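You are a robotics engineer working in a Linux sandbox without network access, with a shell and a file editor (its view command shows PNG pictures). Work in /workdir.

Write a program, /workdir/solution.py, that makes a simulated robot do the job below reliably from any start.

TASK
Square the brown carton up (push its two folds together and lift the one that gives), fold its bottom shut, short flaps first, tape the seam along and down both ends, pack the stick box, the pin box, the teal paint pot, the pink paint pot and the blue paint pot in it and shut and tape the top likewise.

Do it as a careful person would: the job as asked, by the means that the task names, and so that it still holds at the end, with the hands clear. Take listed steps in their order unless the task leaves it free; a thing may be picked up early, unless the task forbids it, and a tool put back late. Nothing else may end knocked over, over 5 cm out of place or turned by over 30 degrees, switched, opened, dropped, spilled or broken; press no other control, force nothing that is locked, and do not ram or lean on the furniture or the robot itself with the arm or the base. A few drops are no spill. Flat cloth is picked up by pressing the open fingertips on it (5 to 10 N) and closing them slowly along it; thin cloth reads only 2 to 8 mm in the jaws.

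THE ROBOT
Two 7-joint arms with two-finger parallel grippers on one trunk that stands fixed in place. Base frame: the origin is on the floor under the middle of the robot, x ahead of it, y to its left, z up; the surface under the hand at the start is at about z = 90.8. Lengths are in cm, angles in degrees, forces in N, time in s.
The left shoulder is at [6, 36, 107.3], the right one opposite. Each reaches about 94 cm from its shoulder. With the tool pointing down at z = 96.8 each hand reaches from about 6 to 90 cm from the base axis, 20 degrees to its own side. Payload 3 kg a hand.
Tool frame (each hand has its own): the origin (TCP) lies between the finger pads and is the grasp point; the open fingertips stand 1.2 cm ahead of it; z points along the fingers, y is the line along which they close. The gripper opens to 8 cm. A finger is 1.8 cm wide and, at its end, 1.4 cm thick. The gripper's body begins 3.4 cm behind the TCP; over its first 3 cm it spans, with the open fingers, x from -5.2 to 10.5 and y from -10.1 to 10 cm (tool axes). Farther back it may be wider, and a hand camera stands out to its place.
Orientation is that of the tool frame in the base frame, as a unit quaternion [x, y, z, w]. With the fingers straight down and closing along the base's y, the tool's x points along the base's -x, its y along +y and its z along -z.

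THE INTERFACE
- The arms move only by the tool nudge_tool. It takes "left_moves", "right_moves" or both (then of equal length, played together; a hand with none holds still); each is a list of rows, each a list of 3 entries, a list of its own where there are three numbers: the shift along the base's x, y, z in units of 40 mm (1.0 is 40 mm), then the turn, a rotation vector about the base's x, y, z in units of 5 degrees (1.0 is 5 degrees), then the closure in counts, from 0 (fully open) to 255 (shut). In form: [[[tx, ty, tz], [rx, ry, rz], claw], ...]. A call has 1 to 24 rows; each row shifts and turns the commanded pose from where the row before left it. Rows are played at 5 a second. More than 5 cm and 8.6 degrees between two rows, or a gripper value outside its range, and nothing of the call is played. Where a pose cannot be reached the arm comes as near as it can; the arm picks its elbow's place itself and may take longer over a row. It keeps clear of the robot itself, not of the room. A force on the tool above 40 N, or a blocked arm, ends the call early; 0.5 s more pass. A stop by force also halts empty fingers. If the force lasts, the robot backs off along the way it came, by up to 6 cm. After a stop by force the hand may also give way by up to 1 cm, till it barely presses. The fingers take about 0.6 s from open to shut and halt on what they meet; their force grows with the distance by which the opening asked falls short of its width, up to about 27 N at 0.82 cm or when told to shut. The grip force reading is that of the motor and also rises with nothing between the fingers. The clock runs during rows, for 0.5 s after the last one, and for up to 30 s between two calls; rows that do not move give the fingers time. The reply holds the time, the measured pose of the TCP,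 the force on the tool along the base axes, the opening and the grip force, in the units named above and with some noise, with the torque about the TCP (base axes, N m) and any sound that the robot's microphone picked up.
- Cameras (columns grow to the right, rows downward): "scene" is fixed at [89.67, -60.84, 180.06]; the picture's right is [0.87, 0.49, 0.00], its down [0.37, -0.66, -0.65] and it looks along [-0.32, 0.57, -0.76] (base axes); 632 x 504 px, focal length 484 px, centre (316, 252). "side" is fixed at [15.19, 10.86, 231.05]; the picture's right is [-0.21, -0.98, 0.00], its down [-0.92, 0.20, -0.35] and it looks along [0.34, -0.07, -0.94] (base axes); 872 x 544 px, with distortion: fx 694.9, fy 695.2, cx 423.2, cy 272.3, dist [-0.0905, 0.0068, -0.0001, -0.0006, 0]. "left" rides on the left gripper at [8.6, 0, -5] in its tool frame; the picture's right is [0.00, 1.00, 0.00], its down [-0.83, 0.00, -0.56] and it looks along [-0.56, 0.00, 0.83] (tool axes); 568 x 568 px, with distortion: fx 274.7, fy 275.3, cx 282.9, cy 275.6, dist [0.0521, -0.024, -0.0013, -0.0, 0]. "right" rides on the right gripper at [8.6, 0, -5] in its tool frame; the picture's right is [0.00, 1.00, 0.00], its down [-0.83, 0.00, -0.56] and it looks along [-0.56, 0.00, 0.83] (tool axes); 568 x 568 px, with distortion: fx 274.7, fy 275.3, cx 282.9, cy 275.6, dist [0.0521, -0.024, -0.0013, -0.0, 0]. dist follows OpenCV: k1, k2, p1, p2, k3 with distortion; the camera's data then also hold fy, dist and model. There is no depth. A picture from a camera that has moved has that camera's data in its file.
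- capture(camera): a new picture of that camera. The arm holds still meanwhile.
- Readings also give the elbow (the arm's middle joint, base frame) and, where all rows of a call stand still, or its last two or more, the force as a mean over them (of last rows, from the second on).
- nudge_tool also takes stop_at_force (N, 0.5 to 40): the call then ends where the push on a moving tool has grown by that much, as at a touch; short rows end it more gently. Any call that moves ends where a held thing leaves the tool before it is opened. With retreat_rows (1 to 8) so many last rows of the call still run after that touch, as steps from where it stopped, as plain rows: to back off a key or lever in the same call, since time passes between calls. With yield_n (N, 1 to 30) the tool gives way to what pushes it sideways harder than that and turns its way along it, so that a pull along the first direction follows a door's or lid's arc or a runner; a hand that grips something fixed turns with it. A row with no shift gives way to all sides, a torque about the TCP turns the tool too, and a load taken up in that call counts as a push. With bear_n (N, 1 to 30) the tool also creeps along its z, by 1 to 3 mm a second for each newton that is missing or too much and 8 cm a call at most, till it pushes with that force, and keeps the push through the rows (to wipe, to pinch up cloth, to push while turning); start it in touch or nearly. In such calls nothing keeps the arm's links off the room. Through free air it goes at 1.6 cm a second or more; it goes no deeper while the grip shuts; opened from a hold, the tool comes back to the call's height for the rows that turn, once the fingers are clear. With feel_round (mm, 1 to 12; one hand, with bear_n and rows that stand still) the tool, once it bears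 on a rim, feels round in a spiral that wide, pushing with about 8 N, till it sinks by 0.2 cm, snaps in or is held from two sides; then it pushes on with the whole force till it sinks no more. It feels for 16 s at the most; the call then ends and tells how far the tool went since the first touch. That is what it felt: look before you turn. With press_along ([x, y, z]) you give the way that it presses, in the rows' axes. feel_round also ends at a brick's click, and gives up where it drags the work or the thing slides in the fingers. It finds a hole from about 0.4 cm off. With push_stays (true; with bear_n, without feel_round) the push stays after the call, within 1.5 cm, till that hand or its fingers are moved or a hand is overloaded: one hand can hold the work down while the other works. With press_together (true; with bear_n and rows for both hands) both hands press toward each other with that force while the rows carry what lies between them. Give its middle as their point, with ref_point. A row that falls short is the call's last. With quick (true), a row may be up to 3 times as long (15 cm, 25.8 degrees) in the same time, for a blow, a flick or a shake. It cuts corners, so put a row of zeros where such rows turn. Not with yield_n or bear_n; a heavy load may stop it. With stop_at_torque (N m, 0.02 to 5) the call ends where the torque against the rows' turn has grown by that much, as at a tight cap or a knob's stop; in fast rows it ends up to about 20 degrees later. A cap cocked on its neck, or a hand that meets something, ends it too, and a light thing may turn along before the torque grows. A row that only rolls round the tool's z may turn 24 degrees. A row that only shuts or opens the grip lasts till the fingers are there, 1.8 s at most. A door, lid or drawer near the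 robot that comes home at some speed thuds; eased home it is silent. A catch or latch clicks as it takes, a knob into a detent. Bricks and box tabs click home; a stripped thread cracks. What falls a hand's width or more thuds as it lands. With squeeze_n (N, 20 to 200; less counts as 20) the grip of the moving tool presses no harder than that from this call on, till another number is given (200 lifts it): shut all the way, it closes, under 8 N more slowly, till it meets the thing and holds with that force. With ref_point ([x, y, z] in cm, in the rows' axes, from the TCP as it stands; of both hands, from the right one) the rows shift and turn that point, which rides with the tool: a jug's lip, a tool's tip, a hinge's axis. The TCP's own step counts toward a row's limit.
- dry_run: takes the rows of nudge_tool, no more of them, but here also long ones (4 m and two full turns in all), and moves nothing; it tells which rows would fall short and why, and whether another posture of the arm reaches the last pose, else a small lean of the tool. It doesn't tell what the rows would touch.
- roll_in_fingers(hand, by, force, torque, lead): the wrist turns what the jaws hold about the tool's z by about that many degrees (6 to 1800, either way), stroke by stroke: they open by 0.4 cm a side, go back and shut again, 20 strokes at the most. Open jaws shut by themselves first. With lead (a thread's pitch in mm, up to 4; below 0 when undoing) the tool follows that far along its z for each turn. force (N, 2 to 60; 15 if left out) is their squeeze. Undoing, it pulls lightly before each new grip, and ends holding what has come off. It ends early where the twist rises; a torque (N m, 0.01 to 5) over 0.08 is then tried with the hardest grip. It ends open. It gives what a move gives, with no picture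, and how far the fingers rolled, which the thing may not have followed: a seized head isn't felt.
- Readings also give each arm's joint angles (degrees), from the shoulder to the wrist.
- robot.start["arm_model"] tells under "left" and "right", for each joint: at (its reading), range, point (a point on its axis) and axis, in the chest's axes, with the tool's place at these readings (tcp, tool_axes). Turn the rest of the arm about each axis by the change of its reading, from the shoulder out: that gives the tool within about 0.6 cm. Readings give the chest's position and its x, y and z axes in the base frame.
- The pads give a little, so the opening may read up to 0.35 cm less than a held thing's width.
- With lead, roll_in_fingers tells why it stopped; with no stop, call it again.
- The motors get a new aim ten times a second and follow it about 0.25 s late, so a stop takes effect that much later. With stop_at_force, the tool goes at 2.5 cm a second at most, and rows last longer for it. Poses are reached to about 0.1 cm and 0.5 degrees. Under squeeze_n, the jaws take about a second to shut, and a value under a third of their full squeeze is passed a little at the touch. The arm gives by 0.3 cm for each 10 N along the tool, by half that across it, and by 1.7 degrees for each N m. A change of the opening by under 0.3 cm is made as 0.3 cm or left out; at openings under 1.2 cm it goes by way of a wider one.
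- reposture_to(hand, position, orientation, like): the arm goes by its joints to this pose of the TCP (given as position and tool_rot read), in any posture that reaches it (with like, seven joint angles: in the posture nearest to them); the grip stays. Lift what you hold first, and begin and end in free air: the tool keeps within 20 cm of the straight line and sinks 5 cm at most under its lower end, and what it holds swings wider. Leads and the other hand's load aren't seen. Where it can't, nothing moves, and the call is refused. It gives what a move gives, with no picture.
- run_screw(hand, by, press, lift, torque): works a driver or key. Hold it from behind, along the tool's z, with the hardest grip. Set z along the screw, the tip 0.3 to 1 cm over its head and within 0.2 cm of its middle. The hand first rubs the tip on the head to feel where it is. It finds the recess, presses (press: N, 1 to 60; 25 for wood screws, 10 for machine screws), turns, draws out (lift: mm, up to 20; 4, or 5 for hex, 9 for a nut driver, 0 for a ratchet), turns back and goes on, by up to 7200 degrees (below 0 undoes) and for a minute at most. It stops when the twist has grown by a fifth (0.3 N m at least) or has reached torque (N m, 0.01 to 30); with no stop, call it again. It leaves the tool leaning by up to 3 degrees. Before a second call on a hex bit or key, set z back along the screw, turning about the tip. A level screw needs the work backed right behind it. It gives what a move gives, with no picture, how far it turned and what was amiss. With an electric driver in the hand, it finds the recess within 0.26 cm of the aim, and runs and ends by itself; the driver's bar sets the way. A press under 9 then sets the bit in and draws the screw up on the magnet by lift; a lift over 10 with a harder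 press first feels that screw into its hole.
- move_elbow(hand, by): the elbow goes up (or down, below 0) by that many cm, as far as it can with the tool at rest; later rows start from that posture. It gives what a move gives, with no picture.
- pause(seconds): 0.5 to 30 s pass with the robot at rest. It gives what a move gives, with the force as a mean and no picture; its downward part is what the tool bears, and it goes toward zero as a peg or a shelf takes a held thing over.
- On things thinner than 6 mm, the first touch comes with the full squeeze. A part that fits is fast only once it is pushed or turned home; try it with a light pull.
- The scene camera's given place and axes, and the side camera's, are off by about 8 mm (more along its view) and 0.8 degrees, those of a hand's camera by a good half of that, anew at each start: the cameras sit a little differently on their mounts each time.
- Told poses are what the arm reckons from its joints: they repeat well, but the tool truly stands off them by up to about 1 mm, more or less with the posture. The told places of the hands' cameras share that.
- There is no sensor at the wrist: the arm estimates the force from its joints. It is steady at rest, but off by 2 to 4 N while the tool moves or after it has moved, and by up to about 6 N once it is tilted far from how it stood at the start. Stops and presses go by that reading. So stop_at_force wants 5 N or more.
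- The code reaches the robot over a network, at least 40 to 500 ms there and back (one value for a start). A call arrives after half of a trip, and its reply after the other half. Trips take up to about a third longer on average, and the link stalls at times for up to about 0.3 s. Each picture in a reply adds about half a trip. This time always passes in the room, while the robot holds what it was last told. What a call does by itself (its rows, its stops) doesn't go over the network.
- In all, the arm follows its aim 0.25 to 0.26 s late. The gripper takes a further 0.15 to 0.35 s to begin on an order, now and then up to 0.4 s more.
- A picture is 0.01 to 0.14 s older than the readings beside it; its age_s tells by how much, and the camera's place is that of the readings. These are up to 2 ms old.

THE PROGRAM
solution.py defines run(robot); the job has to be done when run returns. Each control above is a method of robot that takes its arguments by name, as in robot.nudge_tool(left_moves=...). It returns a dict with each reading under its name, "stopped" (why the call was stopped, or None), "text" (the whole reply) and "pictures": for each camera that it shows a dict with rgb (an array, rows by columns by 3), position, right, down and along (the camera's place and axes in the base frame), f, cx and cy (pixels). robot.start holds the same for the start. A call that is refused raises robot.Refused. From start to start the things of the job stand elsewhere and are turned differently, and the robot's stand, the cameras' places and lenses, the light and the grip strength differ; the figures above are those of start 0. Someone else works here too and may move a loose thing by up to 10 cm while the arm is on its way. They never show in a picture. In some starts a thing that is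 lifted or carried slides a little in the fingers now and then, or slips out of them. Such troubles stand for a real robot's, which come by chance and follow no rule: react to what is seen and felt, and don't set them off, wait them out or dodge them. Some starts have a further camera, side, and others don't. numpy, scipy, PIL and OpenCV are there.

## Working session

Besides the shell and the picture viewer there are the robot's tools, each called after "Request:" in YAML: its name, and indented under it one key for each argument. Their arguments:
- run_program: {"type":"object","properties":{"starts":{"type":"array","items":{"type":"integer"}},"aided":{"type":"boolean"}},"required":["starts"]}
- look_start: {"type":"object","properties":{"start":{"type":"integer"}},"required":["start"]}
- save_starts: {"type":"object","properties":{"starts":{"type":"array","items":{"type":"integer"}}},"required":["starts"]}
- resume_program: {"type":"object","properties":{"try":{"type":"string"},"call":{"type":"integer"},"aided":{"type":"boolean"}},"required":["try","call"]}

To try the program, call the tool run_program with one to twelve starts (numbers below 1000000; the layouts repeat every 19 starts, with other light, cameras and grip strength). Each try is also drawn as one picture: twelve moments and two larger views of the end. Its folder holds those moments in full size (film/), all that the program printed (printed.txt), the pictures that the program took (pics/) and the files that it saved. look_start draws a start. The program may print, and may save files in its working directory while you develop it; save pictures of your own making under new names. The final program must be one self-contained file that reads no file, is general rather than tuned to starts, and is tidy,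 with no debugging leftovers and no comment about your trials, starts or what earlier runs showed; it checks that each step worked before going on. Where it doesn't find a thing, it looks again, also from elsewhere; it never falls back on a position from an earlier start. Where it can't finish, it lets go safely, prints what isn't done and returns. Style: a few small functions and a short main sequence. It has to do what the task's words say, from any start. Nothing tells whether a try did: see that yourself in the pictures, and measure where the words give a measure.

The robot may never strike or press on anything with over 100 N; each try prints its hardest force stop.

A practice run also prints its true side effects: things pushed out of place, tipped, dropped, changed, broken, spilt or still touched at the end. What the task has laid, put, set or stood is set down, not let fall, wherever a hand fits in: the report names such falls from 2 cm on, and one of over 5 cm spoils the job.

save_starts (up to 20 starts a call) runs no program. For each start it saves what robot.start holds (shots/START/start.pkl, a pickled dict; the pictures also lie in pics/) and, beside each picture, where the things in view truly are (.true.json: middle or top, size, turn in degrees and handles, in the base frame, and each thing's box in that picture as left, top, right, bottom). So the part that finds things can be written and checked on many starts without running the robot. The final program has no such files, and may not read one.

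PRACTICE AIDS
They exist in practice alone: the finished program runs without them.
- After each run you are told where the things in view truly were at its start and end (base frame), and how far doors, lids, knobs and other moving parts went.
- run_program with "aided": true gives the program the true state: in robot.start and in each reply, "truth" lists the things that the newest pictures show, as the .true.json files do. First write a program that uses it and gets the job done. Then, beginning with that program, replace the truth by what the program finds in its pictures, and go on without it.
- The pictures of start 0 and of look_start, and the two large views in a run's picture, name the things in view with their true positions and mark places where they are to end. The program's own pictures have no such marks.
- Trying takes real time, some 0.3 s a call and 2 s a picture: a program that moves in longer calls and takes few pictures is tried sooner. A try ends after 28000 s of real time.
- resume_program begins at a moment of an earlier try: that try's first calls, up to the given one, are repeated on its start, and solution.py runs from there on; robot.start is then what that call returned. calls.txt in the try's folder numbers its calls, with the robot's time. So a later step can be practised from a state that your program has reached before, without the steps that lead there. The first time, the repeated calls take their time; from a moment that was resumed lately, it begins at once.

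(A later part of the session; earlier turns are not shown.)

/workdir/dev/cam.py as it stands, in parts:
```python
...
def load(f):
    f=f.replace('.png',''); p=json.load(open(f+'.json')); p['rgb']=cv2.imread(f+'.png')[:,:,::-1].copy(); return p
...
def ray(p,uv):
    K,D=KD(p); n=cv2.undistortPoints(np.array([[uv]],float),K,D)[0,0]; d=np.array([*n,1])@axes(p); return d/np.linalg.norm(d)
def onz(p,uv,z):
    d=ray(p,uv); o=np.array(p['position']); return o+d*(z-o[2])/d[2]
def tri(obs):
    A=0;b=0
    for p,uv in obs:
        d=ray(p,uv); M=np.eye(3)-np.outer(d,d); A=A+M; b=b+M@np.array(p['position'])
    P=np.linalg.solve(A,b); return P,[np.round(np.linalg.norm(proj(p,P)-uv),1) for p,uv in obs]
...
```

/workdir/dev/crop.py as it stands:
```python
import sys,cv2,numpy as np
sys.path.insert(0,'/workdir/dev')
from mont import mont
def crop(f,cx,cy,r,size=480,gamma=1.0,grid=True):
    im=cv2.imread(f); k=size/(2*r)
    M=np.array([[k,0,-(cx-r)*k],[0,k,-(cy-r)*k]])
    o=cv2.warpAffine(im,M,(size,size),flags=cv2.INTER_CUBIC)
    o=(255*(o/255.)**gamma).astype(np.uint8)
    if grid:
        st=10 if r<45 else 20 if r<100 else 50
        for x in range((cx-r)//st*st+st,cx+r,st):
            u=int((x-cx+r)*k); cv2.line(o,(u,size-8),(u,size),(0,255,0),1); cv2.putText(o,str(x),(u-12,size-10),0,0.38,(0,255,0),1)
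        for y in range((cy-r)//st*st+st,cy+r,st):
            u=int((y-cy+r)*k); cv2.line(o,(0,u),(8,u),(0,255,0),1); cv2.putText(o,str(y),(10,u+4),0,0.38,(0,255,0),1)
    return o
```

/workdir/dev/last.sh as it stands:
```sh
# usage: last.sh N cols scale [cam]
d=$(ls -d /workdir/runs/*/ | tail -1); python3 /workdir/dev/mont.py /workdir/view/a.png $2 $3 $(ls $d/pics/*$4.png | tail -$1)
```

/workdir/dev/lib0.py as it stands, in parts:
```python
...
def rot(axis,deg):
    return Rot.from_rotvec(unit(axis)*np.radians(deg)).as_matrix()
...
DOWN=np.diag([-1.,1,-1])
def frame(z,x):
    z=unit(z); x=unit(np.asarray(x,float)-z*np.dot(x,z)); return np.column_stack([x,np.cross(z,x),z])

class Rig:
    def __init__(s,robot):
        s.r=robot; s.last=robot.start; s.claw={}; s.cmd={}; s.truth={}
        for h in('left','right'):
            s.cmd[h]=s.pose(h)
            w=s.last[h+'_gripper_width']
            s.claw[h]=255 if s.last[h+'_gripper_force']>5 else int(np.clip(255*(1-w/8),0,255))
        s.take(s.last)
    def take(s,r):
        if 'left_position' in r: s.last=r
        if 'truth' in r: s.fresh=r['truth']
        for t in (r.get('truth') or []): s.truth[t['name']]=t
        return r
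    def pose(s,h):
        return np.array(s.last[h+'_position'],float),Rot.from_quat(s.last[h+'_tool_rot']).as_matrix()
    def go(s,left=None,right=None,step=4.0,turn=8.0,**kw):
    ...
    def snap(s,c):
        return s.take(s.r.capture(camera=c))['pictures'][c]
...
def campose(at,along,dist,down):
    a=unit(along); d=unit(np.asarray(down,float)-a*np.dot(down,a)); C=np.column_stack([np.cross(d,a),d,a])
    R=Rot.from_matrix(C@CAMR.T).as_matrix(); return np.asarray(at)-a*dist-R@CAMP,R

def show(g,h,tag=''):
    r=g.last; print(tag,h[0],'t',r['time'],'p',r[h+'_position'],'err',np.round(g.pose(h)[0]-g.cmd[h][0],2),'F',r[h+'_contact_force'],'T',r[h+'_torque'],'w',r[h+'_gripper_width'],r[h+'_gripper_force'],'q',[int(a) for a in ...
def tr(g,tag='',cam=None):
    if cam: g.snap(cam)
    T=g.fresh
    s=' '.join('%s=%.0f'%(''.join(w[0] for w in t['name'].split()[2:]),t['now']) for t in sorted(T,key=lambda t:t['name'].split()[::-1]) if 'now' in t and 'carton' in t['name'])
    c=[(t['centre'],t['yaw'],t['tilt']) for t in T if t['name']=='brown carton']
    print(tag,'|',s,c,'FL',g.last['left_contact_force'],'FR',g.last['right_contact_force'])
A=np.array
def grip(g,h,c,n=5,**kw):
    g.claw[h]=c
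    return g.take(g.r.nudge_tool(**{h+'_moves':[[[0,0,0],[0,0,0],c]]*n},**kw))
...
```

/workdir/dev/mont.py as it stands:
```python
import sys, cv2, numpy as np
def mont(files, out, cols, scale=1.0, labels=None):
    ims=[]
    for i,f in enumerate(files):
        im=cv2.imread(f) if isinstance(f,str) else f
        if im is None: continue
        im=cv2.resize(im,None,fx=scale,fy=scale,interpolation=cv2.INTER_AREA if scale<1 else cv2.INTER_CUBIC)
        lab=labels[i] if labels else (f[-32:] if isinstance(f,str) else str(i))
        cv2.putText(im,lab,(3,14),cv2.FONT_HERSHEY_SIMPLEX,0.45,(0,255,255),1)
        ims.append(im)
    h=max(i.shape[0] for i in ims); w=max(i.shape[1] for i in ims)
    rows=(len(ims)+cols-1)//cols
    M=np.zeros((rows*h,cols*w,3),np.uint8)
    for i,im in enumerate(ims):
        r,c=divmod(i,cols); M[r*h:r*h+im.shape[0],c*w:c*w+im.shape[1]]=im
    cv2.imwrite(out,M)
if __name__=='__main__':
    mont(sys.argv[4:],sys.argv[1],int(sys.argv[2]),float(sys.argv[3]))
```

View /workdir/view/a.png

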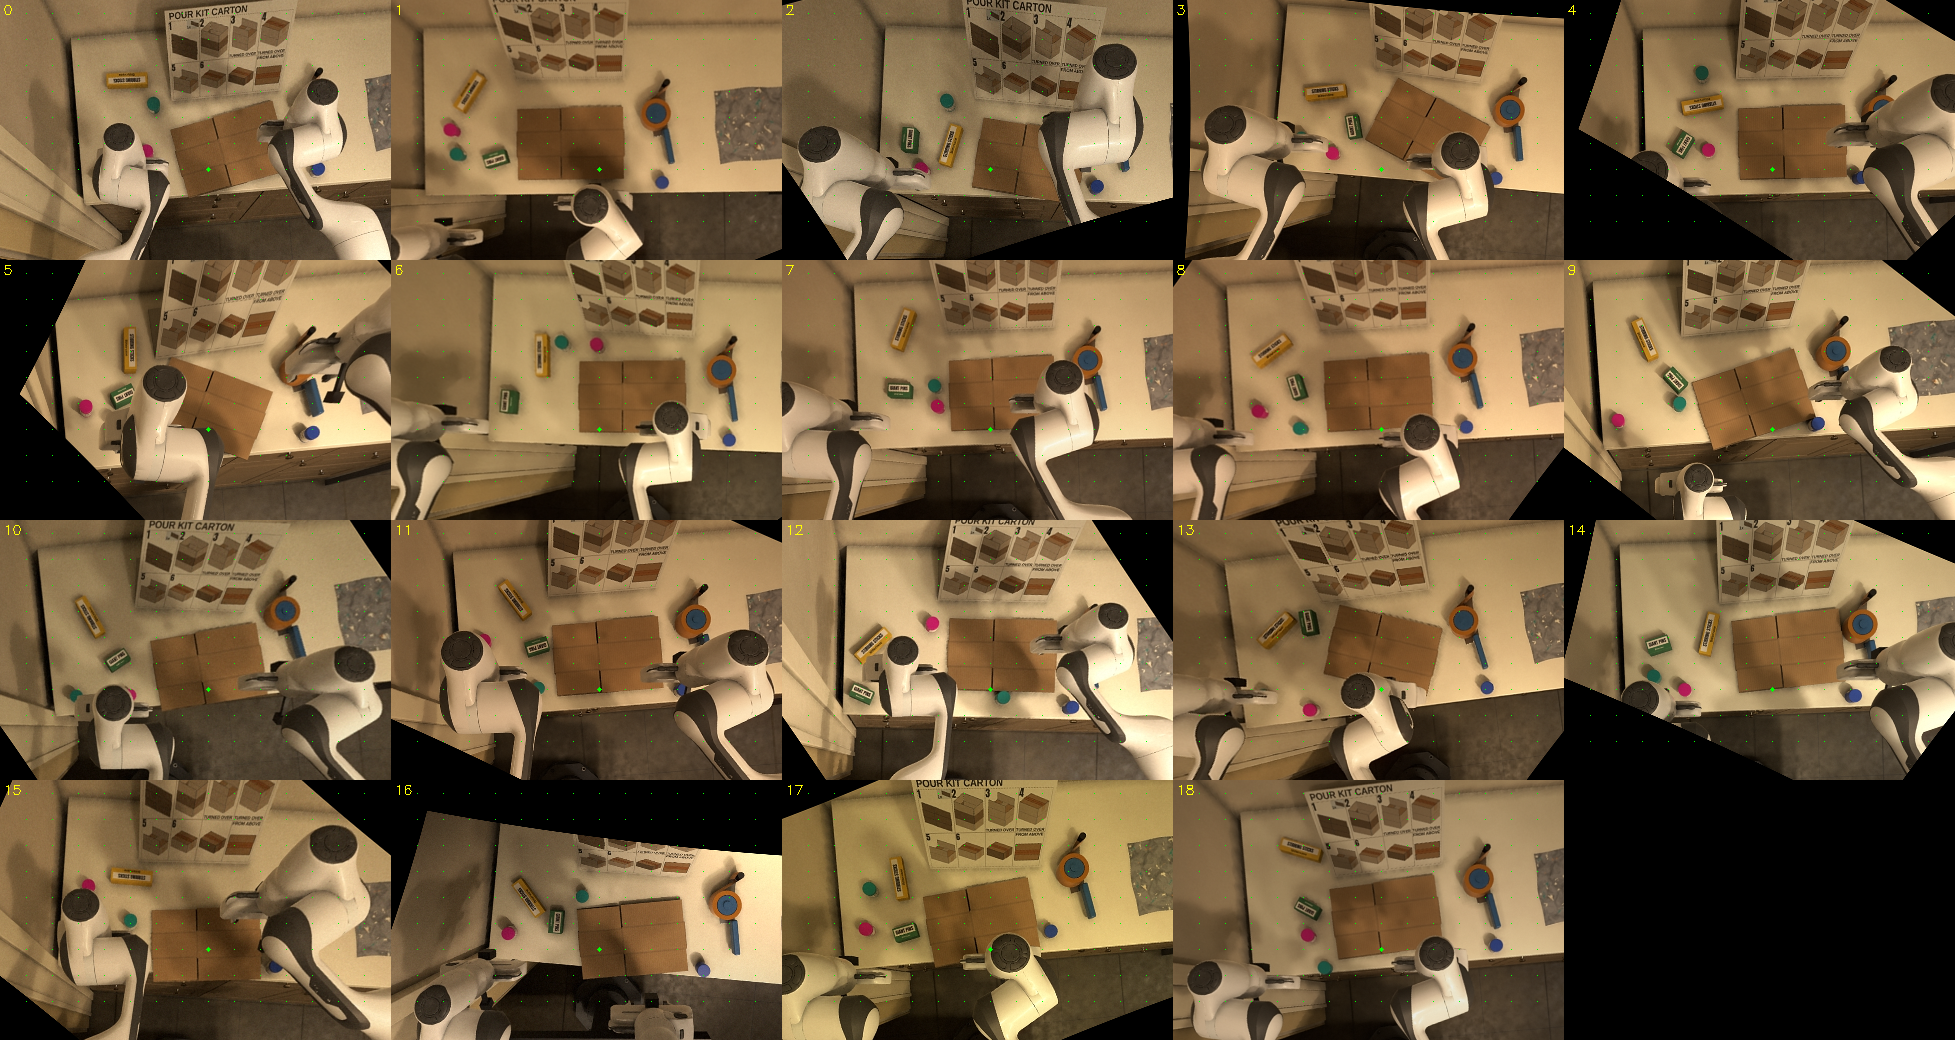

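```bash
cd /workdir
cat > dev/t.py <<'E'
def run(robot):
    g=Rig(robot)
    RL=rot(X,-25)@rot(Z,-90)@DOWN
    c=lambda a:A([0,-np.cos(np.radians(a)),np.sin(np.radians(a))])
    def carton(): return A([t for t in g.fresh if t['name']=='brown carton'][0]['centre'])
    piv=carton()+[0,-12,0.1]
    def at(a,r,t):
        R=rot(X,t)@rot(Z,90)@DOWN
        return piv+r*c(a)+0.35*c(a-90)-R@[-0.9,0,1.2],R
    g.go(left=(A([71.6,9.9,93.7]),RL),turn=3); tr(g,'tilt')
    p0=g.cmd['right'][0]
    g.go(right=(p0+17*(c(45)-c(35)),g.cmd['right'][1]),step=1); tr(g,45); print(g.cmd['right'][0],at(45,17,15)[0])
    for a,r,t in ((55,16,20),(65,15,30),(75,14.5,35),(82,14.5,40),(88,14.5,45)):
        g.go(right=at(a,r,t),step=1); tr(g,a)
    g.go(left=(A([71.6,14,100]),RL),step=1); tr(g,'left off')
    H=rot(Y,-90)@DOWN
    g.go(left=(A([50,20,108]),rot(Y,-45)@DOWN)); y=carton()[1]
    g.go(left=(A([53,y+12,104]),H,0)); show(g,'left'); g.snap('left')
    g.go(left=(A([60.5,y+12,104]),H),step=2); grip(g,'left',255); show(g,'left'); tr(g,'pinch')
    g.go(right=(g.cmd['right'][0]+[0,-5,2],g.cmd['right'][1]),step=2); tr(g,'right off')
    g.go(right=(A([50,y-24,110]),rot(Y,-45)@DOWN))
    g.go(right=(A([53,y-12,104]),H,0)); show(g,'right')
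    g.go(right=(A([60.5,y-12,104]),H),step=2); grip(g,'right',255); show(g,'right'); tr(g,'pinch')
    g.snap('scene'); g.snap('side')
E
cat dev/lib0.py dev/t.py > solution.py
```

```text
(no output)
```

Request:
resume_program:
  try: "007_start6"
  call: 19
  aided: true

```text
start 6: the program ran to its end; ended at 61 s after 20 calls; force stops 1, the hardest at 42 N; side effects: none; picture: runs/013_start6/film.png
truly, at the start (base frame, cm): brown carton middle [71.6, -4.2, 92.2], turned -90.0 degrees; stick box middle [86.7, 21.0, 93.4], turned 1.0 degrees; brown carton inside top [67.1, -4.2, 100.8], turned -90.0 degrees; pin box middle [69.1, 33.3, 93.8], turned -5.0 degrees; teal paint pot middle [91.1, 13.1, 94.0], turned -58.0 degrees; pink paint pot middle [90.3, 0.0, 94.0], turned -87.0 degrees; blue paint pot middle [55.0, -49.4, 94.0], turned 129.0 degrees; brown carton right bottom flap middle [62.6, -24.7, 92.5], turned to -0.0 degrees (shut 90.0, open 0.0); brown carton back bottom flap middle [62.2, -21.2, 93.2], turned to 0.0 degrees (shut 90.0, open 0.0); brown carton right wall middle [71.6, -24.8, 92.5], turned to 2.0 degrees (shut 90.0, open 0.0); brown carton back wall middle [71.6, -21.2, 93.2], turned to 178.0 degrees (shut 90.0, open 0.0); brown carton right top flap middle [80.6, -24.7, 92.5], turned to -0.0 degrees (shut 90.0, open 0.0); brown carton back top flap middle [80.9, -21.2, 93.2], turned to 0.0 degrees (shut 90.0, open 0.0); blue tape gun middle [76.9, -47.7, 94.9], turned 8.0 degrees; brown carton front bottom flap middle [62.2, -4.2, 92.2], turned to 0.0 degrees (shut 90.0, open 0.0); brown carton left bottom flap middle [62.6, -0.7, 92.9], turned to 0.0 degrees (shut 90.0, open 0.0)
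truly, at the end (base frame, cm): brown carton middle [71.3, 1.3, 92.2], turned -89.0 degrees; stick box middle [86.7, 21.0, 93.4], turned 1.0 degrees; brown carton inside top [66.8, 1.2, 100.8], turned -89.0 degrees; teal paint pot middle [91.1, 13.1, 94.0], turned -58.0 degrees; pink paint pot middle [90.3, 0.0, 94.0], turned -87.0 degrees; blue paint pot middle [55.0, -49.4, 94.0], turned 129.0 degrees; brown carton back bottom flap middle [62.2, -14.3, 99.7], turned to 0.0 degrees (shut 90.0, open 0.0); brown carton left wall middle [71.2, 5.6, 96.1], turned to 24.8 degrees (shut 90.0, open 0.0); brown carton left bottom flap middle [62.2, 5.5, 96.1], turned to -0.0 degrees (shut 90.0, open 0.0); brown carton left top flap middle [80.2, 5.8, 96.1], turned to 0.0 degrees (shut 90.0, open 0.0); brown carton right bottom flap middle [62.6, -18.7, 95.7], turned to -0.0 degrees (shut 90.0, open 0.0); brown carton back wall middle [71.6, -14.2, 99.7], turned to 155.2 degrees (shut 90.0, open 0.0); brown carton front bottom flap middle [61.9, 1.1, 92.2], turned to 1.0 degrees (shut 90.0, open 0.0); brown carton front top flap middle [80.7, 1.4, 92.2], turned to 0.0 degrees (shut 90.0, open 0.0); brown carton right wall middle [71.6, -18.5, 95.8], turned to 24.8 degrees (shut 90.0, open 0.0); brown carton back top flap middle [80.9, -14.0, 99.7], turned to 0.0 degrees (shut 90.0, open 0.0)
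truly, parts that move: brown carton right bottom flap turns from 90 (shut) to 0 (open) degrees: -0 at the start, -0 to -0 on the way, -0 at the end; brown carton back bottom flap turns from 90 (shut) to 0 (open) degrees: 0 at the start, 0 to 0 on the way, 0 at the end; brown carton right wall turns from 90 (shut) to 0 (open) degrees: 2 at the start, 2 to 81.2 on the way, 24.8 at the end; brown carton back wall turns from 90 (shut) to 0 (open) degrees: 178 at the start, 98.8 to 178 on the way, 155.2 at the end; brown carton right top flap turns from 90 (shut) to 0 (open) degrees: -0 at the start, -0 to -0 on the way, -0 at the end; brown carton back top flap turns from 90 (shut) to 0 (open) degrees: 0 at the start, 0 to 0 on the way, 0 at the end; brown carton front bottom flap turns from 90 (shut) to 0 (open) degrees: 0 at the start, 0 to 1 on the way, 1 at the end; brown carton left bottom flap turns from 90 (shut) to 0 (open) degrees: 0 at the start, 0 to 0 on the way, -0 at the end
=116 lw=64 rw=64 [([71.5, -3.2, 92.4], -90.0, 1)] FL [0.9, 6.8, -0.6] FR [1.6, -18.6, 25.1]
STOP stopped in row 3 (right hand): the force on the tool passed its limit at 42 N (the readings are from after the stop); the commanded pose is now the measured one []
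75 | lbf=0 rbf=-0 btf=0 ftf=-0 ltf=0 rtf=-0 bw=107 lw=73 rw=73 [([71.4, -3.2, 92.5], -90.0, 1)] FL [0.8, 0.1, -1.2] FR [2.4, -3.3, 2.4]
STOP stopped in row 4 (left hand): the arm was blocked (forearm on something outside); the commanded pose is now the measured one []
82 | fbf=1 lbf=0 rbf=0 btf=0 ltf=0 rtf=-0 bw=104 lw=76 rw=76 [([71.5, -3.9, 92.2], -89.0, 0)] FL [-0.3, 1.9, 1.0] FR [0.7, -3.6, 3.4]
STOP stopped in row 3 (left hand): the arm was blocked (forearm on something outside); the commanded pose is now the measured one []
88 | bbf=0 lbf=0 rbf=0 btf=0 ltf=0 rtf=-0 bw=99 lw=81 rw=81 [([71.3, -4.6, 92.2], -88.0, 0)] FL [1.3, -0.4, 1.0] FR [1.9, -4.4, 3.3]
STOP stopped in row 7 (left hand): the arm was blocked; the commanded pose is now the measured one []
left off | bbf=0 fbf=1 lbf=-0 btf=0 ftf=0 ltf=0 bw=150 lw=30 rw=30 [([71.3, 1.3, 92.2], -89.0, 0)] FL [1.2, -0.4, 0.0] FR [2.0, -3.5, -1.8]
STOP stopped in row 2 (left hand): the arm was blocked; the commanded pose is now the measured one []
STOP stopped in row 1 (left hand): the arm was blocked; the commanded pose is now the measured one []
 l t 42.6 p [70.81, 11.53, 98.04] err [0. 0. 0.] F [0.8, -0.1, 0.7] T [-0.13, 0.14, -0.52] w 0.0 22.1 q [-4, 29, 23, 97, 19, 49, -87]
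STOP stopped in row 1 (left hand): the arm was blocked (forearm on something outside); the commanded pose is now the measured one []
 l t 46.5 p [70.7, 11.47, 98.03] err [-0.02  0.    0.01] F [0.6, 0.4, 0.6] T [-0.29, 0.15, -0.29] w 0.0 22.1 q [0, 28, 18, 98, 21, 49, -88]
pinch | bbf=0 fbf=1 lbf=-0 btf=0 ftf=0 ltf=0 bw=155 lw=25 rw=25 [([71.3, 1.3, 92.2], -89.0, 0)] FL [0.6, 0.4, 0.6] FR [2.4, -1.6, -2.0]
right off | bbf=0 fbf=1 lbf=-0 btf=0 ftf=0 ltf=0 bw=155 lw=25 rw=25 [([71.3, 1.3, 92.2], -89.0, 0)] FL [0.1, 0.5, 1.4] FR [1.2, -1.5, -3.0]
 r t 56.3 p [53.03, -10.63, 103.97] err [ 0.03  0.07 -0.03] F [0.8, -2.9, -2.6] T [-0.38, -0.38, 0.09] w 8.0 0.1 q [122, -57, -88, 155, -161, 94, 118]
 r t 60.3 p [60.47, -10.67, 103.99] err [-0.03  0.03 -0.01] F [1.6, -1.4, -2.1] T [-0.25, -0.15, 0.12] w 0.0 22.1 q [126, -56, -93, 143, -163, 84, 118]
pinch | bbf=0 fbf=1 lbf=-0 rbf=-0 ftf=0 ltf=0 bw=155 lw=25 rw=25 [([71.3, 1.3, 92.2], -89.0, 0)] FL [1.0, 1.3, -0.3] FR [1.6, -1.4, -2.1]
```

```bash
cd /workdir; sh dev/last.sh 3 3 0.7; tail -3 $(ls -d runs/*/ | tail -1)calls.txt
```

```text
37 60.3 s nudge_tool
38 60.5 s capture
39 60.9 s capture
```

View /workdir/view/a.png

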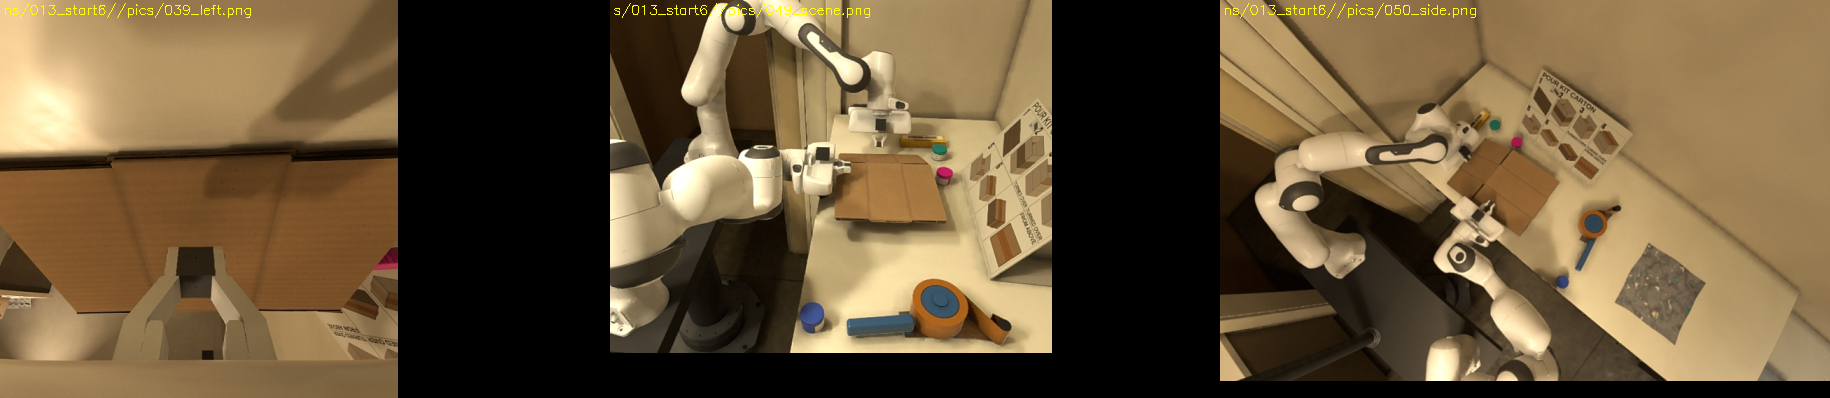

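```bash
cd /workdir
cat > dev/t.py <<'E'
def run(robot):
    g=Rig(robot)
    g.go(left=(A([45,5,135.]),DOWN),right=(A([50,-30,120]),rot(Z,90)@DOWN))
    g.go(right=campose([55,42,112],[0.1,1,-0.25],65,[0,0,1])); g.snap('right'); show(g,'right'); show(g,'left'); g.snap('side'); g.snap('scene')
    g.go(left=(A([35,0,135.]),DOWN))
    g.go(right=campose([50,42,108],[-0.6,1,-0.3],45,[0,0,1])); g.snap('right'); show(g,'right'); show(g,'left')
    g.go(right=campose([50,42,100],[0.3,1,-0.2],40,[0,0,1])); g.snap('right'); show(g,'right'); show(g,'left')
    r=robot.dry_run(right_moves=[[[0,0,5],[0,0,0],0],[[0,5,0],[0,0,0],0],[[15,0,0],[0,0,0],0]]); print(r['text'])
    r=g.take(robot.move_elbow(hand='right',by=-3)); show(g,'right');print(r['right_elbow'])
    r=g.go(right=g.cmd['right']); show(g,'right');print(r['right_elbow'])
    r=grip(g,'right',0,20); show(g,'right');print(r['right_elbow'])
    r=g.go(right=(g.cmd['right'][0]-Y,g.cmd['right'][1]),step=.05); show(g,'right');print(r['right_elbow'])
E
cat dev/lib0.py dev/t.py > solution.py
```

```text
(no output)
```

Request:
run_program:
  starts: [6]

```text
start 6: the program ran to its end; ended at 29 s after 15 calls; force stops 0; side effects: none; picture: runs/014_start6/film.png
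truly, at the start (base frame, cm): brown carton middle [71.6, -4.2, 92.2], turned -90.0 degrees; stick box middle [86.7, 21.0, 93.4], turned 1.0 degrees; brown carton inside top [67.1, -4.2, 100.8], turned -90.0 degrees; pin box middle [69.1, 33.3, 93.8], turned -5.0 degrees; teal paint pot middle [91.1, 13.1, 94.0], turned -58.0 degrees; pink paint pot middle [90.3, 0.0, 94.0], turned -87.0 degrees; blue paint pot middle [55.0, -49.4, 94.0], turned 129.0 degrees; brown carton right bottom flap middle [62.6, -24.7, 92.5], turned to -0.0 degrees (shut 90.0, open 0.0); brown carton back bottom flap middle [62.2, -21.2, 93.2], turned to 0.0 degrees (shut 90.0, open 0.0); brown carton right wall middle [71.6, -24.8, 92.5], turned to 2.0 degrees (shut 90.0, open 0.0); brown carton back wall middle [71.6, -21.2, 93.2], turned to 178.0 degrees (shut 90.0, open 0.0); brown carton right top flap middle [80.6, -24.7, 92.5], turned to -0.0 degrees (shut 90.0, open 0.0); brown carton back top flap middle [80.9, -21.2, 93.2], turned to 0.0 degrees (shut 90.0, open 0.0); blue tape gun middle [76.9, -47.7, 94.9], turned 8.0 degrees; brown carton front bottom flap middle [62.2, -4.2, 92.2], turned to 0.0 degrees (shut 90.0, open 0.0); brown carton left bottom flap middle [62.6, -0.7, 92.9], turned to 0.0 degrees (shut 90.0, open 0.0)
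truly, at the end (base frame, cm): brown carton middle [71.6, -4.2, 92.2], turned -90.0 degrees; stick box middle [86.7, 21.0, 93.4], turned 1.0 degrees; brown carton inside top [67.1, -4.2, 100.8], turned -90.0 degrees; pin box middle [69.1, 33.3, 93.8], turned -5.0 degrees; teal paint pot middle [91.1, 13.1, 94.0], turned -58.0 degrees; pink paint pot middle [90.3, 0.0, 94.0], turned -87.0 degrees; blue paint pot middle [55.0, -49.4, 94.0], turned 129.0 degrees; brown carton left bottom flap middle [62.6, -0.7, 92.9], turned to 0.0 degrees (shut 90.0, open 0.0); brown carton front bottom flap middle [62.2, -4.2, 92.2], turned to 0.0 degrees (shut 90.0, open 0.0); brown carton left wall middle [71.6, -0.7, 92.9], turned to 2.0 degrees (shut 90.0, open 0.0); brown carton back bottom flap middle [62.2, -21.2, 93.2], turned to 0.0 degrees (shut 90.0, open 0.0); brown carton left top flap middle [80.6, -0.7, 92.9], turned to 0.0 degrees (shut 90.0, open 0.0)
truly, parts that move: brown carton right bottom flap turns from 90 (shut) to 0 (open) degrees: -0 at the start, -0 to -0 on the way, -0 at the end; brown carton back bottom flap turns from 90 (shut) to 0 (open) degrees: 0 at the start, 0 to 0 on the way, 0 at the end; brown carton right wall turns from 90 (shut) to 0 (open) degrees: 2 at the start, 2 to 2 on the way, 2 at the end; brown carton back wall turns from 90 (shut) to 0 (open) degrees: 178 at the start, 178 to 178 on the way, 178 at the end; brown carton right top flap turns from 90 (shut) to 0 (open) degrees: -0 at the start, -0 to -0 on the way, -0 at the end; brown carton back top flap turns from 90 (shut) to 0 (open) degrees: 0 at the start, 0 to 0 on the way, 0 at the end; brown carton front bottom flap turns from 90 (shut) to 0 (open) degrees: 0 at the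 start, 0 to 0 on the way, 0 at the end; brown carton left bottom flap turns from 90 (shut) to 0 (open) degrees: 0 at the start, 0 to 0 on the way, 0 at the end
 r t 5.1 p [49.7, -11.11, 129.81] err [ 0.01 -0.04  0.11] F [1.9, -0.7, -1.6] T [-0.03, -0.04, -0.18] w 8.0 0.0 q [23, -21, -4, 117, 38, 68, -75]
 l t 5.1 p [44.96, 5.03, 134.96] err [-0.04  0.03 -0.04] F [0.1, -0.6, -0.1] T [-0.03, 0.09, -0.19] w 8.0 0.0 q [14, -6, 22, 83, 2, 102, 36]
STOP None ['row 8 (row 8: the arm is stretched; short by 3.0 cm and 3.0 degrees)']
 r t 10.6 p [65.59, 10.7, 121.94] err [0. 0. 0.] F [1.3, -0.8, -0.5] T [0.05, 0.19, 0.11] w 8.0 0.1 q [26, 51, 3, 25, 39, 99, -81]
 l t 10.6 p [35.05, -0.0, 134.96] err [ 0.05 -0.   -0.04] F [-0.4, -0.5, -0.8] T [0.01, 0.08, -0.29] w 8.0 0.0 q [18, -13, 26, 90, 6, 101, 45]
 r t 15.5 p [41.47, 13.52, 109.98] err [-0.01 -0.06 -0.08] F [1.2, -2.6, -2.3] T [0.29, 0.18, 0.01] w 8.0 0.1 q [-43, 20, 97, 135, -11, 5, -15]
 l t 15.5 p [35.02, 0.07, 134.99] err [ 0.02  0.07 -0.01] F [-0.2, 1.3, -0.1] T [-0.16, 0.26, -0.22] w 8.0 0.1 q [18, -13, 26, 90, 6, 101, 45]
right hand would fall short: row 1, 2, 3 (row 1: the arm would meet the other arm; short by 18.2 cm and 0.0 degrees; no clear posture reaches the last pose from here)
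 r t 17.9 p [41.54, 13.54, 110.03] err [ 0.06 -0.04 -0.03] F [1.7, -2.2, -2.6] T [0.34, -0.06, 0.11] w 8.0 0.1 q [-40, 31, 92, 131, -47, 11, 10]
[23.6, -40.02, 134.49]
 r t 18.9 p [41.53, 13.54, 110.03] err [ 0.05 -0.04 -0.03] F [1.8, -2.1, -2.4] T [0.29, -0.05, 0.14] w 8.0 0.0 q [-40, 31, 92, 131, -46, 11, 10]
[23.6, -40.02, 134.49]
 r t 23.6 p [41.53, 13.54, 110.04] err [ 0.05 -0.04 -0.02] F [1.5, -2.0, -2.5] T [0.3, -0.07, 0.09] w 8.0 0.1 q [-40, 31, 92, 131, -46, 11, 10]
[23.6, -40.02, 134.49]
 r t 28.4 p [41.56, 12.5, 110.04] err [ 0.08 -0.08 -0.02] F [0.1, -1.8, -2.0] T [0.07, 0.01, -0.1] w 8.0 0.0 q [-43, 31, 94, 133, -47, 11, 9]
[23.4, -41.0, 134.49]
```

```bash
cd /workdir; sh dev/last.sh 3 3 1.1 right
```

```text
(no output)
```

View /workdir/view/a.png

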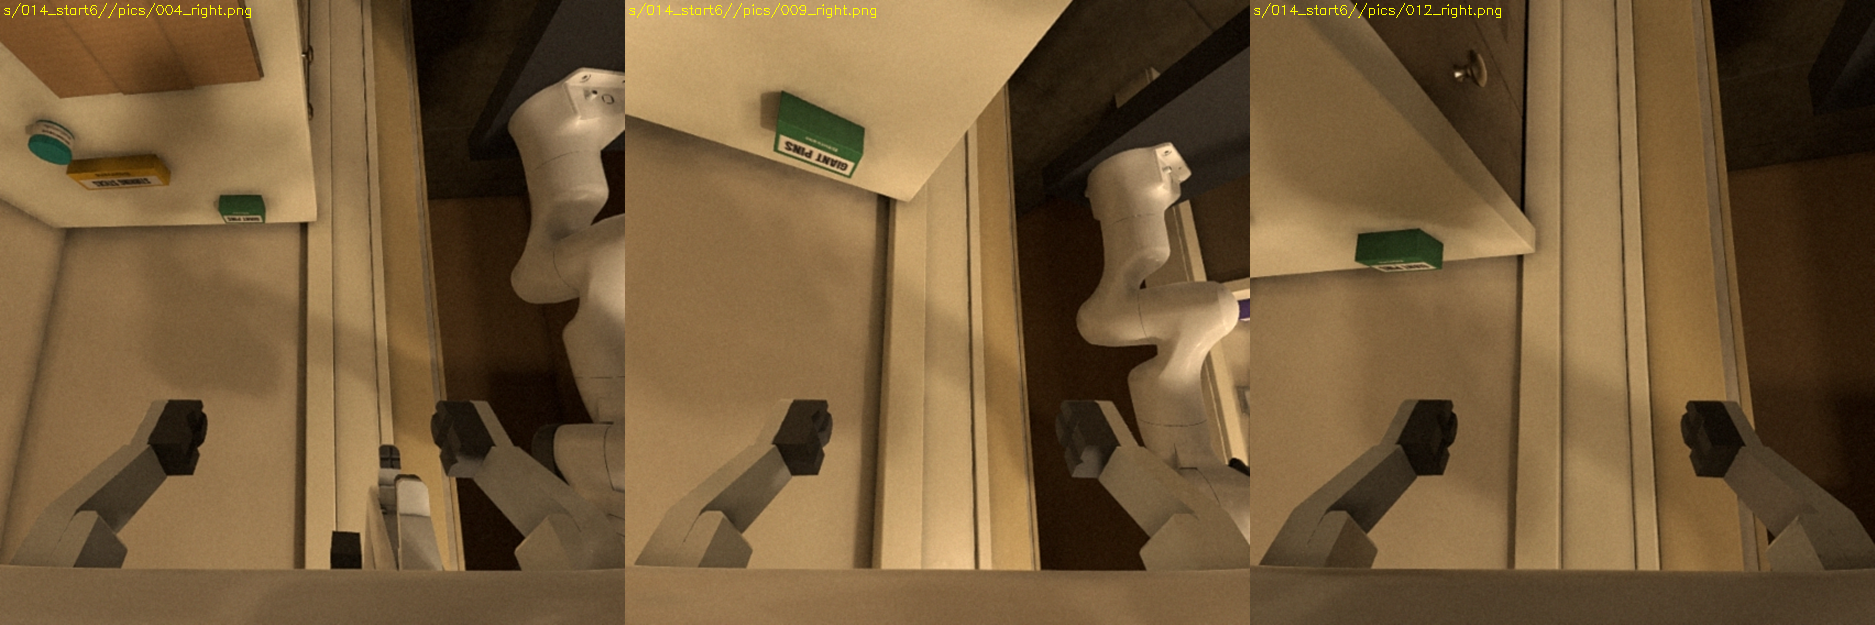

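```bash
cd /workdir; cat > dev/kin.py <<'E'
import pickle,numpy as np
from scipy.spatial.transform import Rotation as Rot
M=pickle.load(open('/workdir/shots/6/start.pkl','rb'))['arm_model']
def rod(a,t):
    K=np.array([[0,-a[2],a[1]],[a[2],0,-a[0]],[-a[1],a[0],0]]); return np.eye(3)+np.sin(t)*K+(1-np.cos(t))*K@K
def fk(h,q):
    m=M[h]; R=np.eye(3); t=np.array([0,0,107.3]); P=[];Ax=[]
    for a,p,d in zip(np.array(m['axis']),np.array(m['point']),np.radians(np.array(q)-m['at'])):
        a=a/np.linalg.norm(a); P.append(R@p+t); Ax.append(R@a); J=rod(a,d); t=t+R@(p-J@p); R=R@J
    return R@m['tcp']+t,R@np.array(m['tool_axes']).T,np.array(P),np.array(Ax)
def ik(h,q,p,R,it=30,q3=None):
    q=np.array(q,float); lo,hi=np.array(M[h]['range']).T; lo=lo.copy(); lo[3]=25
    for _ in range(it):
        t,T,P,A=fk(h,q); J=np.vstack([np.cross(A,t-P).T,20*A.T]); e=np.r_[p-t,20*Rot.from_matrix(R@T.T).as_rotvec()]
        if q3 is not None: J=np.vstack([J,[0,0,20,0,0,0,0]]); e=np.r_[e,20*np.radians(q3-q[2])]
        if np.linalg.norm(e)<0.02: break
        d=np.degrees(J.T@np.linalg.solve(J@J.T+np.eye(len(e)),e)); q=np.clip(q+d*min(1,15/abs(d).max()),lo,hi)
    return q,np.linalg.norm(e)
E
python3 - <<'E'
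import sys,glob; sys.path.insert(0,'dev')
from cam import *
from kin import *
np.set_printoptions(precision=1,suppress=True)
P=[load('runs/014_start6/pics/%s_right'%n) for n in('004','009','012')]
def u(i,x,y): return P[i],((x-625*i)/1.1,y/1.1)
print('corner',tri([u(0,316,221),u(1,908,201),u(2,1535,252)]))
print('far corner',onz(*u(0,62,227),92),'edge',onz(*u(0,300,0),92))
def vert(*o):
    A=0;b=0
    for p,uv in o:
        d=ray(p,uv)[:2]; d/=np.linalg.norm(d); Mx=np.eye(2)-np.outer(d,d); A=A+Mx; b=b+Mx@np.array(p['position'][:2])
    return np.linalg.solve(A,b)
print(vert(u(0,306,400),u(1,888,400),u(2,1518,400)))
print(vert(u(0,334,400),u(1,923,400),u(2,1561,400)))
print(vert(u(0,378,400),u(1,969,400),u(2,1633,400)))
print(vert(u(0,390,400),u(1,987,400),u(2,1650,400)))
print(vert(u(0,437,300),u(1,1020,300),u(2,1738,300)))
for q in([-4,29,23,97,19,49,-87],[-4,35,26,96,12,45,-81],[0,28,18,98,21,49,-88],[2.8,-9.7,4.8,108,.9,81.7,7.4],[7,32,7,96,47,50,-106]):
    t,T,Pp,A=fk('left',q); print(q,t,'elbow',Pp[3],'wrist',Pp[5],'ax6',np.round(A[5],2).tolist())
print(M['left']['range'],M['right']['range'])
E
```

```text
corner (array([54.2, 42.8, 91.8]), [np.float64(0.3), np.float64(1.0), np.float64(0.7)])
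far corner [115.3  40.5  92. ] edge [52.2  1.  92. ]
[56.3 43. ]
[50.7 44. ]
[41.6 45.7]
[39.5 43.7]
[28.  46.8]
[-4, 29, 23, 97, 19, 49, -87] [71.5 11.7 98.8] elbow [ 28.1  34.3 131.2] wrist [ 62.3  21.4 116.9] ax6 [0.07, 0.89, -0.44]
[-4, 35, 26, 96, 12, 45, -81] [71.4  9.5 93.9] elbow [ 30.4  34.1 128.9] wrist [ 62.7  19.2 112.2] ax6 [0.15, 0.9, -0.4]
[0, 28, 18, 98, 21, 49, -88] [71.2 12.2 98.1] elbow [ 27.8  33.4 131.5] wrist [ 62.   21.4 116.5] ax6 [0.05, 0.9, -0.43]
[2.8, -9.7, 4.8, 108, 0.9, 81.7, 7.4] [ 56.3  28.8 121.7] elbow [  8.7  35.2 139.8] wrist [ 47.6  30.  142.4] ax6 [0.13, 0.99, -0.0]
[7, 32, 7, 96, 47, 50, -106] [73.  12.2 95.5] elbow [ 29.4  32.1 129.8] wrist [ 63.6  23.1 112.8] ax6 [-0.29, 0.73, -0.62]
[[-164.0, 164.0], [-99.0, 99.0], [-164.0, 164.0], [6.0, 174.0], [-164.0, 164.0], [-33.0, 179.0], [-209.0, 119.0]] [[-164.0, 164.0], [-99.0, 99.0], [-164.0, 164.0], [6.0, 174.0], [-164.0, 164.0], [-33.0, 179.0], [-209.0, 119.0]]
```

```bash
cd /workdir; head -5 runs/013_start6/printed.txt
python3 - <<'E'
s=open('dev/lib0.py').read()
k=open('dev/kin.py').read().split('\n',3)[3]
s+='\nM={}\n'+k+'''
def sim(h,q,poses,n=8,pr=True):
    q=np.array(q,float); p0,R0=poses[0]
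    for p,R in poses:
        for s in np.arange(1,n+1)/n:
            q,e=ik(h,q,p0+(p-p0)*s,Rot.from_rotvec(Rot.from_matrix(R@R0.T).as_rotvec()*s).as_matrix()@R0)
        p0,R0=p,R; P=fk(h,q)[2]
        if pr: print(h[0],q.astype(int),'err %.1f'%e,'elbow',P[3].astype(int),'wrist',P[5].astype(int))
    return q
def solve(h,pose,q3=0,near=None):
    best=None
    for q5 in (0,-100,100):
        for q7 in (-150,-40,70):
            q,e=ik(h,[20,10,q3,100,q5,90,q7],*pose,it=60,q3=q3)
            c=e*1000+(abs(q[4])+abs(q[6]+45)*.2+max(0,10-q[5])*10 if near is None else abs(q-near).sum())
            if best is None or c<best[0]: best=(c,q,e)
    return best[1],best[2]
def repo(g,h,pose,q3=0,near=None):
    q,e=solve(h,pose,q3,near)
    if e>.1: print('IK err',e)
    r=g.take(g.r.reposture_to(hand=h,position=list(map(float,pose[0])),orientation=list(Rot.from_matrix(pose[1]).as_quat()),like=list(q)))
    g.cmd[h]=(A(pose[0],float),pose[1])
    if r['stopped']: print('STOP',r['stopped']); g.cmd[h]=g.pose(h)
    show(g,h,'repo '+str(q.astype(int)))
'''
s=s.replace("s.r=robot;","M.update(robot.start['arm_model']); s.r=robot;")
open('dev/lib0.py','w').write(s)
E
cat > dev/off.py <<'E'
import sys,pickle; sys.path.insert(0,'/workdir/dev')
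from lib0 import *
M.update(pickle.load(open('/workdir/shots/6/start.pkl','rb'))['arm_model'])
E
cd dev; python3 - <<'E'
from off import *
print('check vs run 005: L [5, 32, 13, 96, 22, 46, -88]')
RL=rot(X,-25)@rot(Z,-90)@DOWN
sim('left',[2.8,-9.7,4.8,108,.9,81.7,7.4],[(A([56.3,28.8,121.8]),DOWN),(A([71.6,11,105]),RL),(A([71.6,10.5,93.6]),RL)],12)
H=frame(X,Z); D=frame(-Z,X)
for h,y in(('left',8),('right',-16)):
    ps=[(A([53,y,102]),H),(A([60.5,y,102]),H),(A([62,y,118]),rot(Y,45)@H),(A([66,y,118]),D),(A([66,y,118]),rot(Z,35)@D),(A([66,y,118]),rot(Z,-35)@D)]
    for q3 in(0,30):
        q,e=solve(h,ps[0],q3); print(q3,e); sim(h,q,ps)
E
```

```text
STOP stopped in row 9 (left hand): the arm was blocked (forearm on something outside); the commanded pose is now the measured one []
tilt | lbf=0 rbf=-0 btf=0 ftf=0 ltf=0 rtf=-0 bw=145 lw=35 rw=35 [([71.4, -3.2, 92.4], -90.0, 1)] FL [0.9, 0.6, -0.7] FR [0.1, -3.1, -1.4]
45 | lbf=0 rbf=-0 btf=0 ftf=0 ltf=0 rtf=-0 bw=136 lw=44 rw=44 [([71.5, -3.2, 92.5], -90.0, 1)] FL [0.9, 1.8, -2.2] FR [0.6, -3.7, -2.7]
[ 71.65       -28.38523053 105.12001586] [ 71.5        -28.54821875 104.99950176]
55 | lbf=0 rbf=-0 btf=0 ftf=-0 ltf=0 rtf=-0 bw=126 lw=54 rw=54 [([71.5, -3.2, 92.4], -90.0, 1)] FL [1.3, 5.2, -0.3] FR [0.9, -13.2, 10.2]
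check vs run 005: L [5, 32, 13, 96, 22, 46, -88]
l [  2  -9   4 107   0  81   7] err 0.0 elbow [  8  35 139] wrist [ 47  29 142]
l [  5  25  12  90  22  59 -84] err 0.0 elbow [ 26  32 132] wrist [ 62  20 123]
l [  6  33  12  95  23  46 -89] err 0.0 elbow [ 29  31 129] wrist [ 62  19 112]
0 0.00019929993457807268
l [  43    1    0  147 -132   67  -22] err 0.0 elbow [ 12  29 138] wrist [ 32  11 110]
l [  39    9   -3  136 -138   62  -21] err 0.0 elbow [ 16  27 137] wrist [ 39  11 110]
l [  37   -5   -8  121  -44   29 -118] err 0.0 elbow [ 10  33 139] wrist [ 44  15 129]
l [  33   19  -11   76    3   84 -157] err 0.0 elbow [ 22  27 134] wrist [ 57  11 138]
l [  36   20  -15   76    5   84 -122] err 0.0 elbow [ 21  26 134] wrist [ 57  11 138]
l [  30   19   -7   76    2   84 -191] err 0.0 elbow [ 22  27 134] wrist [ 57  11 138]
30 0.00017171039237024314
l [  13    1   30  147 -132   68  -23] err 0.0 elbow [ 12  30 138] wrist [ 32  11 110]
l [   9   10   26  136 -139   65  -24] err 0.0 elbow [ 18  30 137] wrist [ 39  11 109]
l [   7   -5   20  122  -40   27 -121] err 0.0 elbow [ 10  32 139] wrist [ 44  15 129]
l [  10   20   19   76   -6   84 -151] err 0.0 elbow [ 23  30 134] wrist [ 58  12 138]
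l [  13   20   15   76   -5   84 -117] err 0.0 elbow [ 23  29 134] wrist [ 58  12 138]
l [   7   20   23   75   -8   84 -185] err 0.0 elbow [ 23  30 134] wrist [ 58  12 138]
0 0.0009342822897321677
r [  33   -5    0  155 -142   65  -17] err 0.0 elbow [ 10 -33 139] wrist [ 32 -18 110]
r [  30    3   -3  143 -148   61  -16] err 0.0 elbow [ 15 -31 138] wrist [ 39 -18 110]
r [  31  -11  -11  129  -42   23 -127] err 0.0 elbow [  8 -36 139] wrist [ 43 -23 128]
r [  34   13  -18   85    4   81 -164] err 0.0 elbow [ 19 -29 136] wrist [ 57 -18 138]
r [  31   13  -15   85    3   81 -198] err 0.0 elbow [ 20 -29 136] wrist [ 57 -18 138]
r [  36   14  -21   85    5   81 -129] err 0.0 elbow [ 19 -29 136] wrist [ 57 -18 138]
30 0.00017747166396883798
r [   3   -6   29  155 -141   63  -15] err 0.0 elbow [  9 -31 139] wrist [ 32 -18 110]
r [   0    4   26  143 -148   62  -17] err 0.0 elbow [ 15 -32 138] wrist [ 39 -18 110]
r [   5  -11   13  130  -32   20 -133] err 0.0 elbow [  7 -33 139] wrist [ 43 -22 128]
r [  10   13    8   85   -2   81 -160] err 0.0 elbow [ 20 -31 136] wrist [ 57 -18 138]
r [   8   13   11   85   -2   81 -194] err 0.0 elbow [ 20 -32 136] wrist [ 57 -19 138]
r [  13   13    6   85   -1   81 -125] err 0.0 elbow [ 20 -31 136] wrist [ 57 -18 138]
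```

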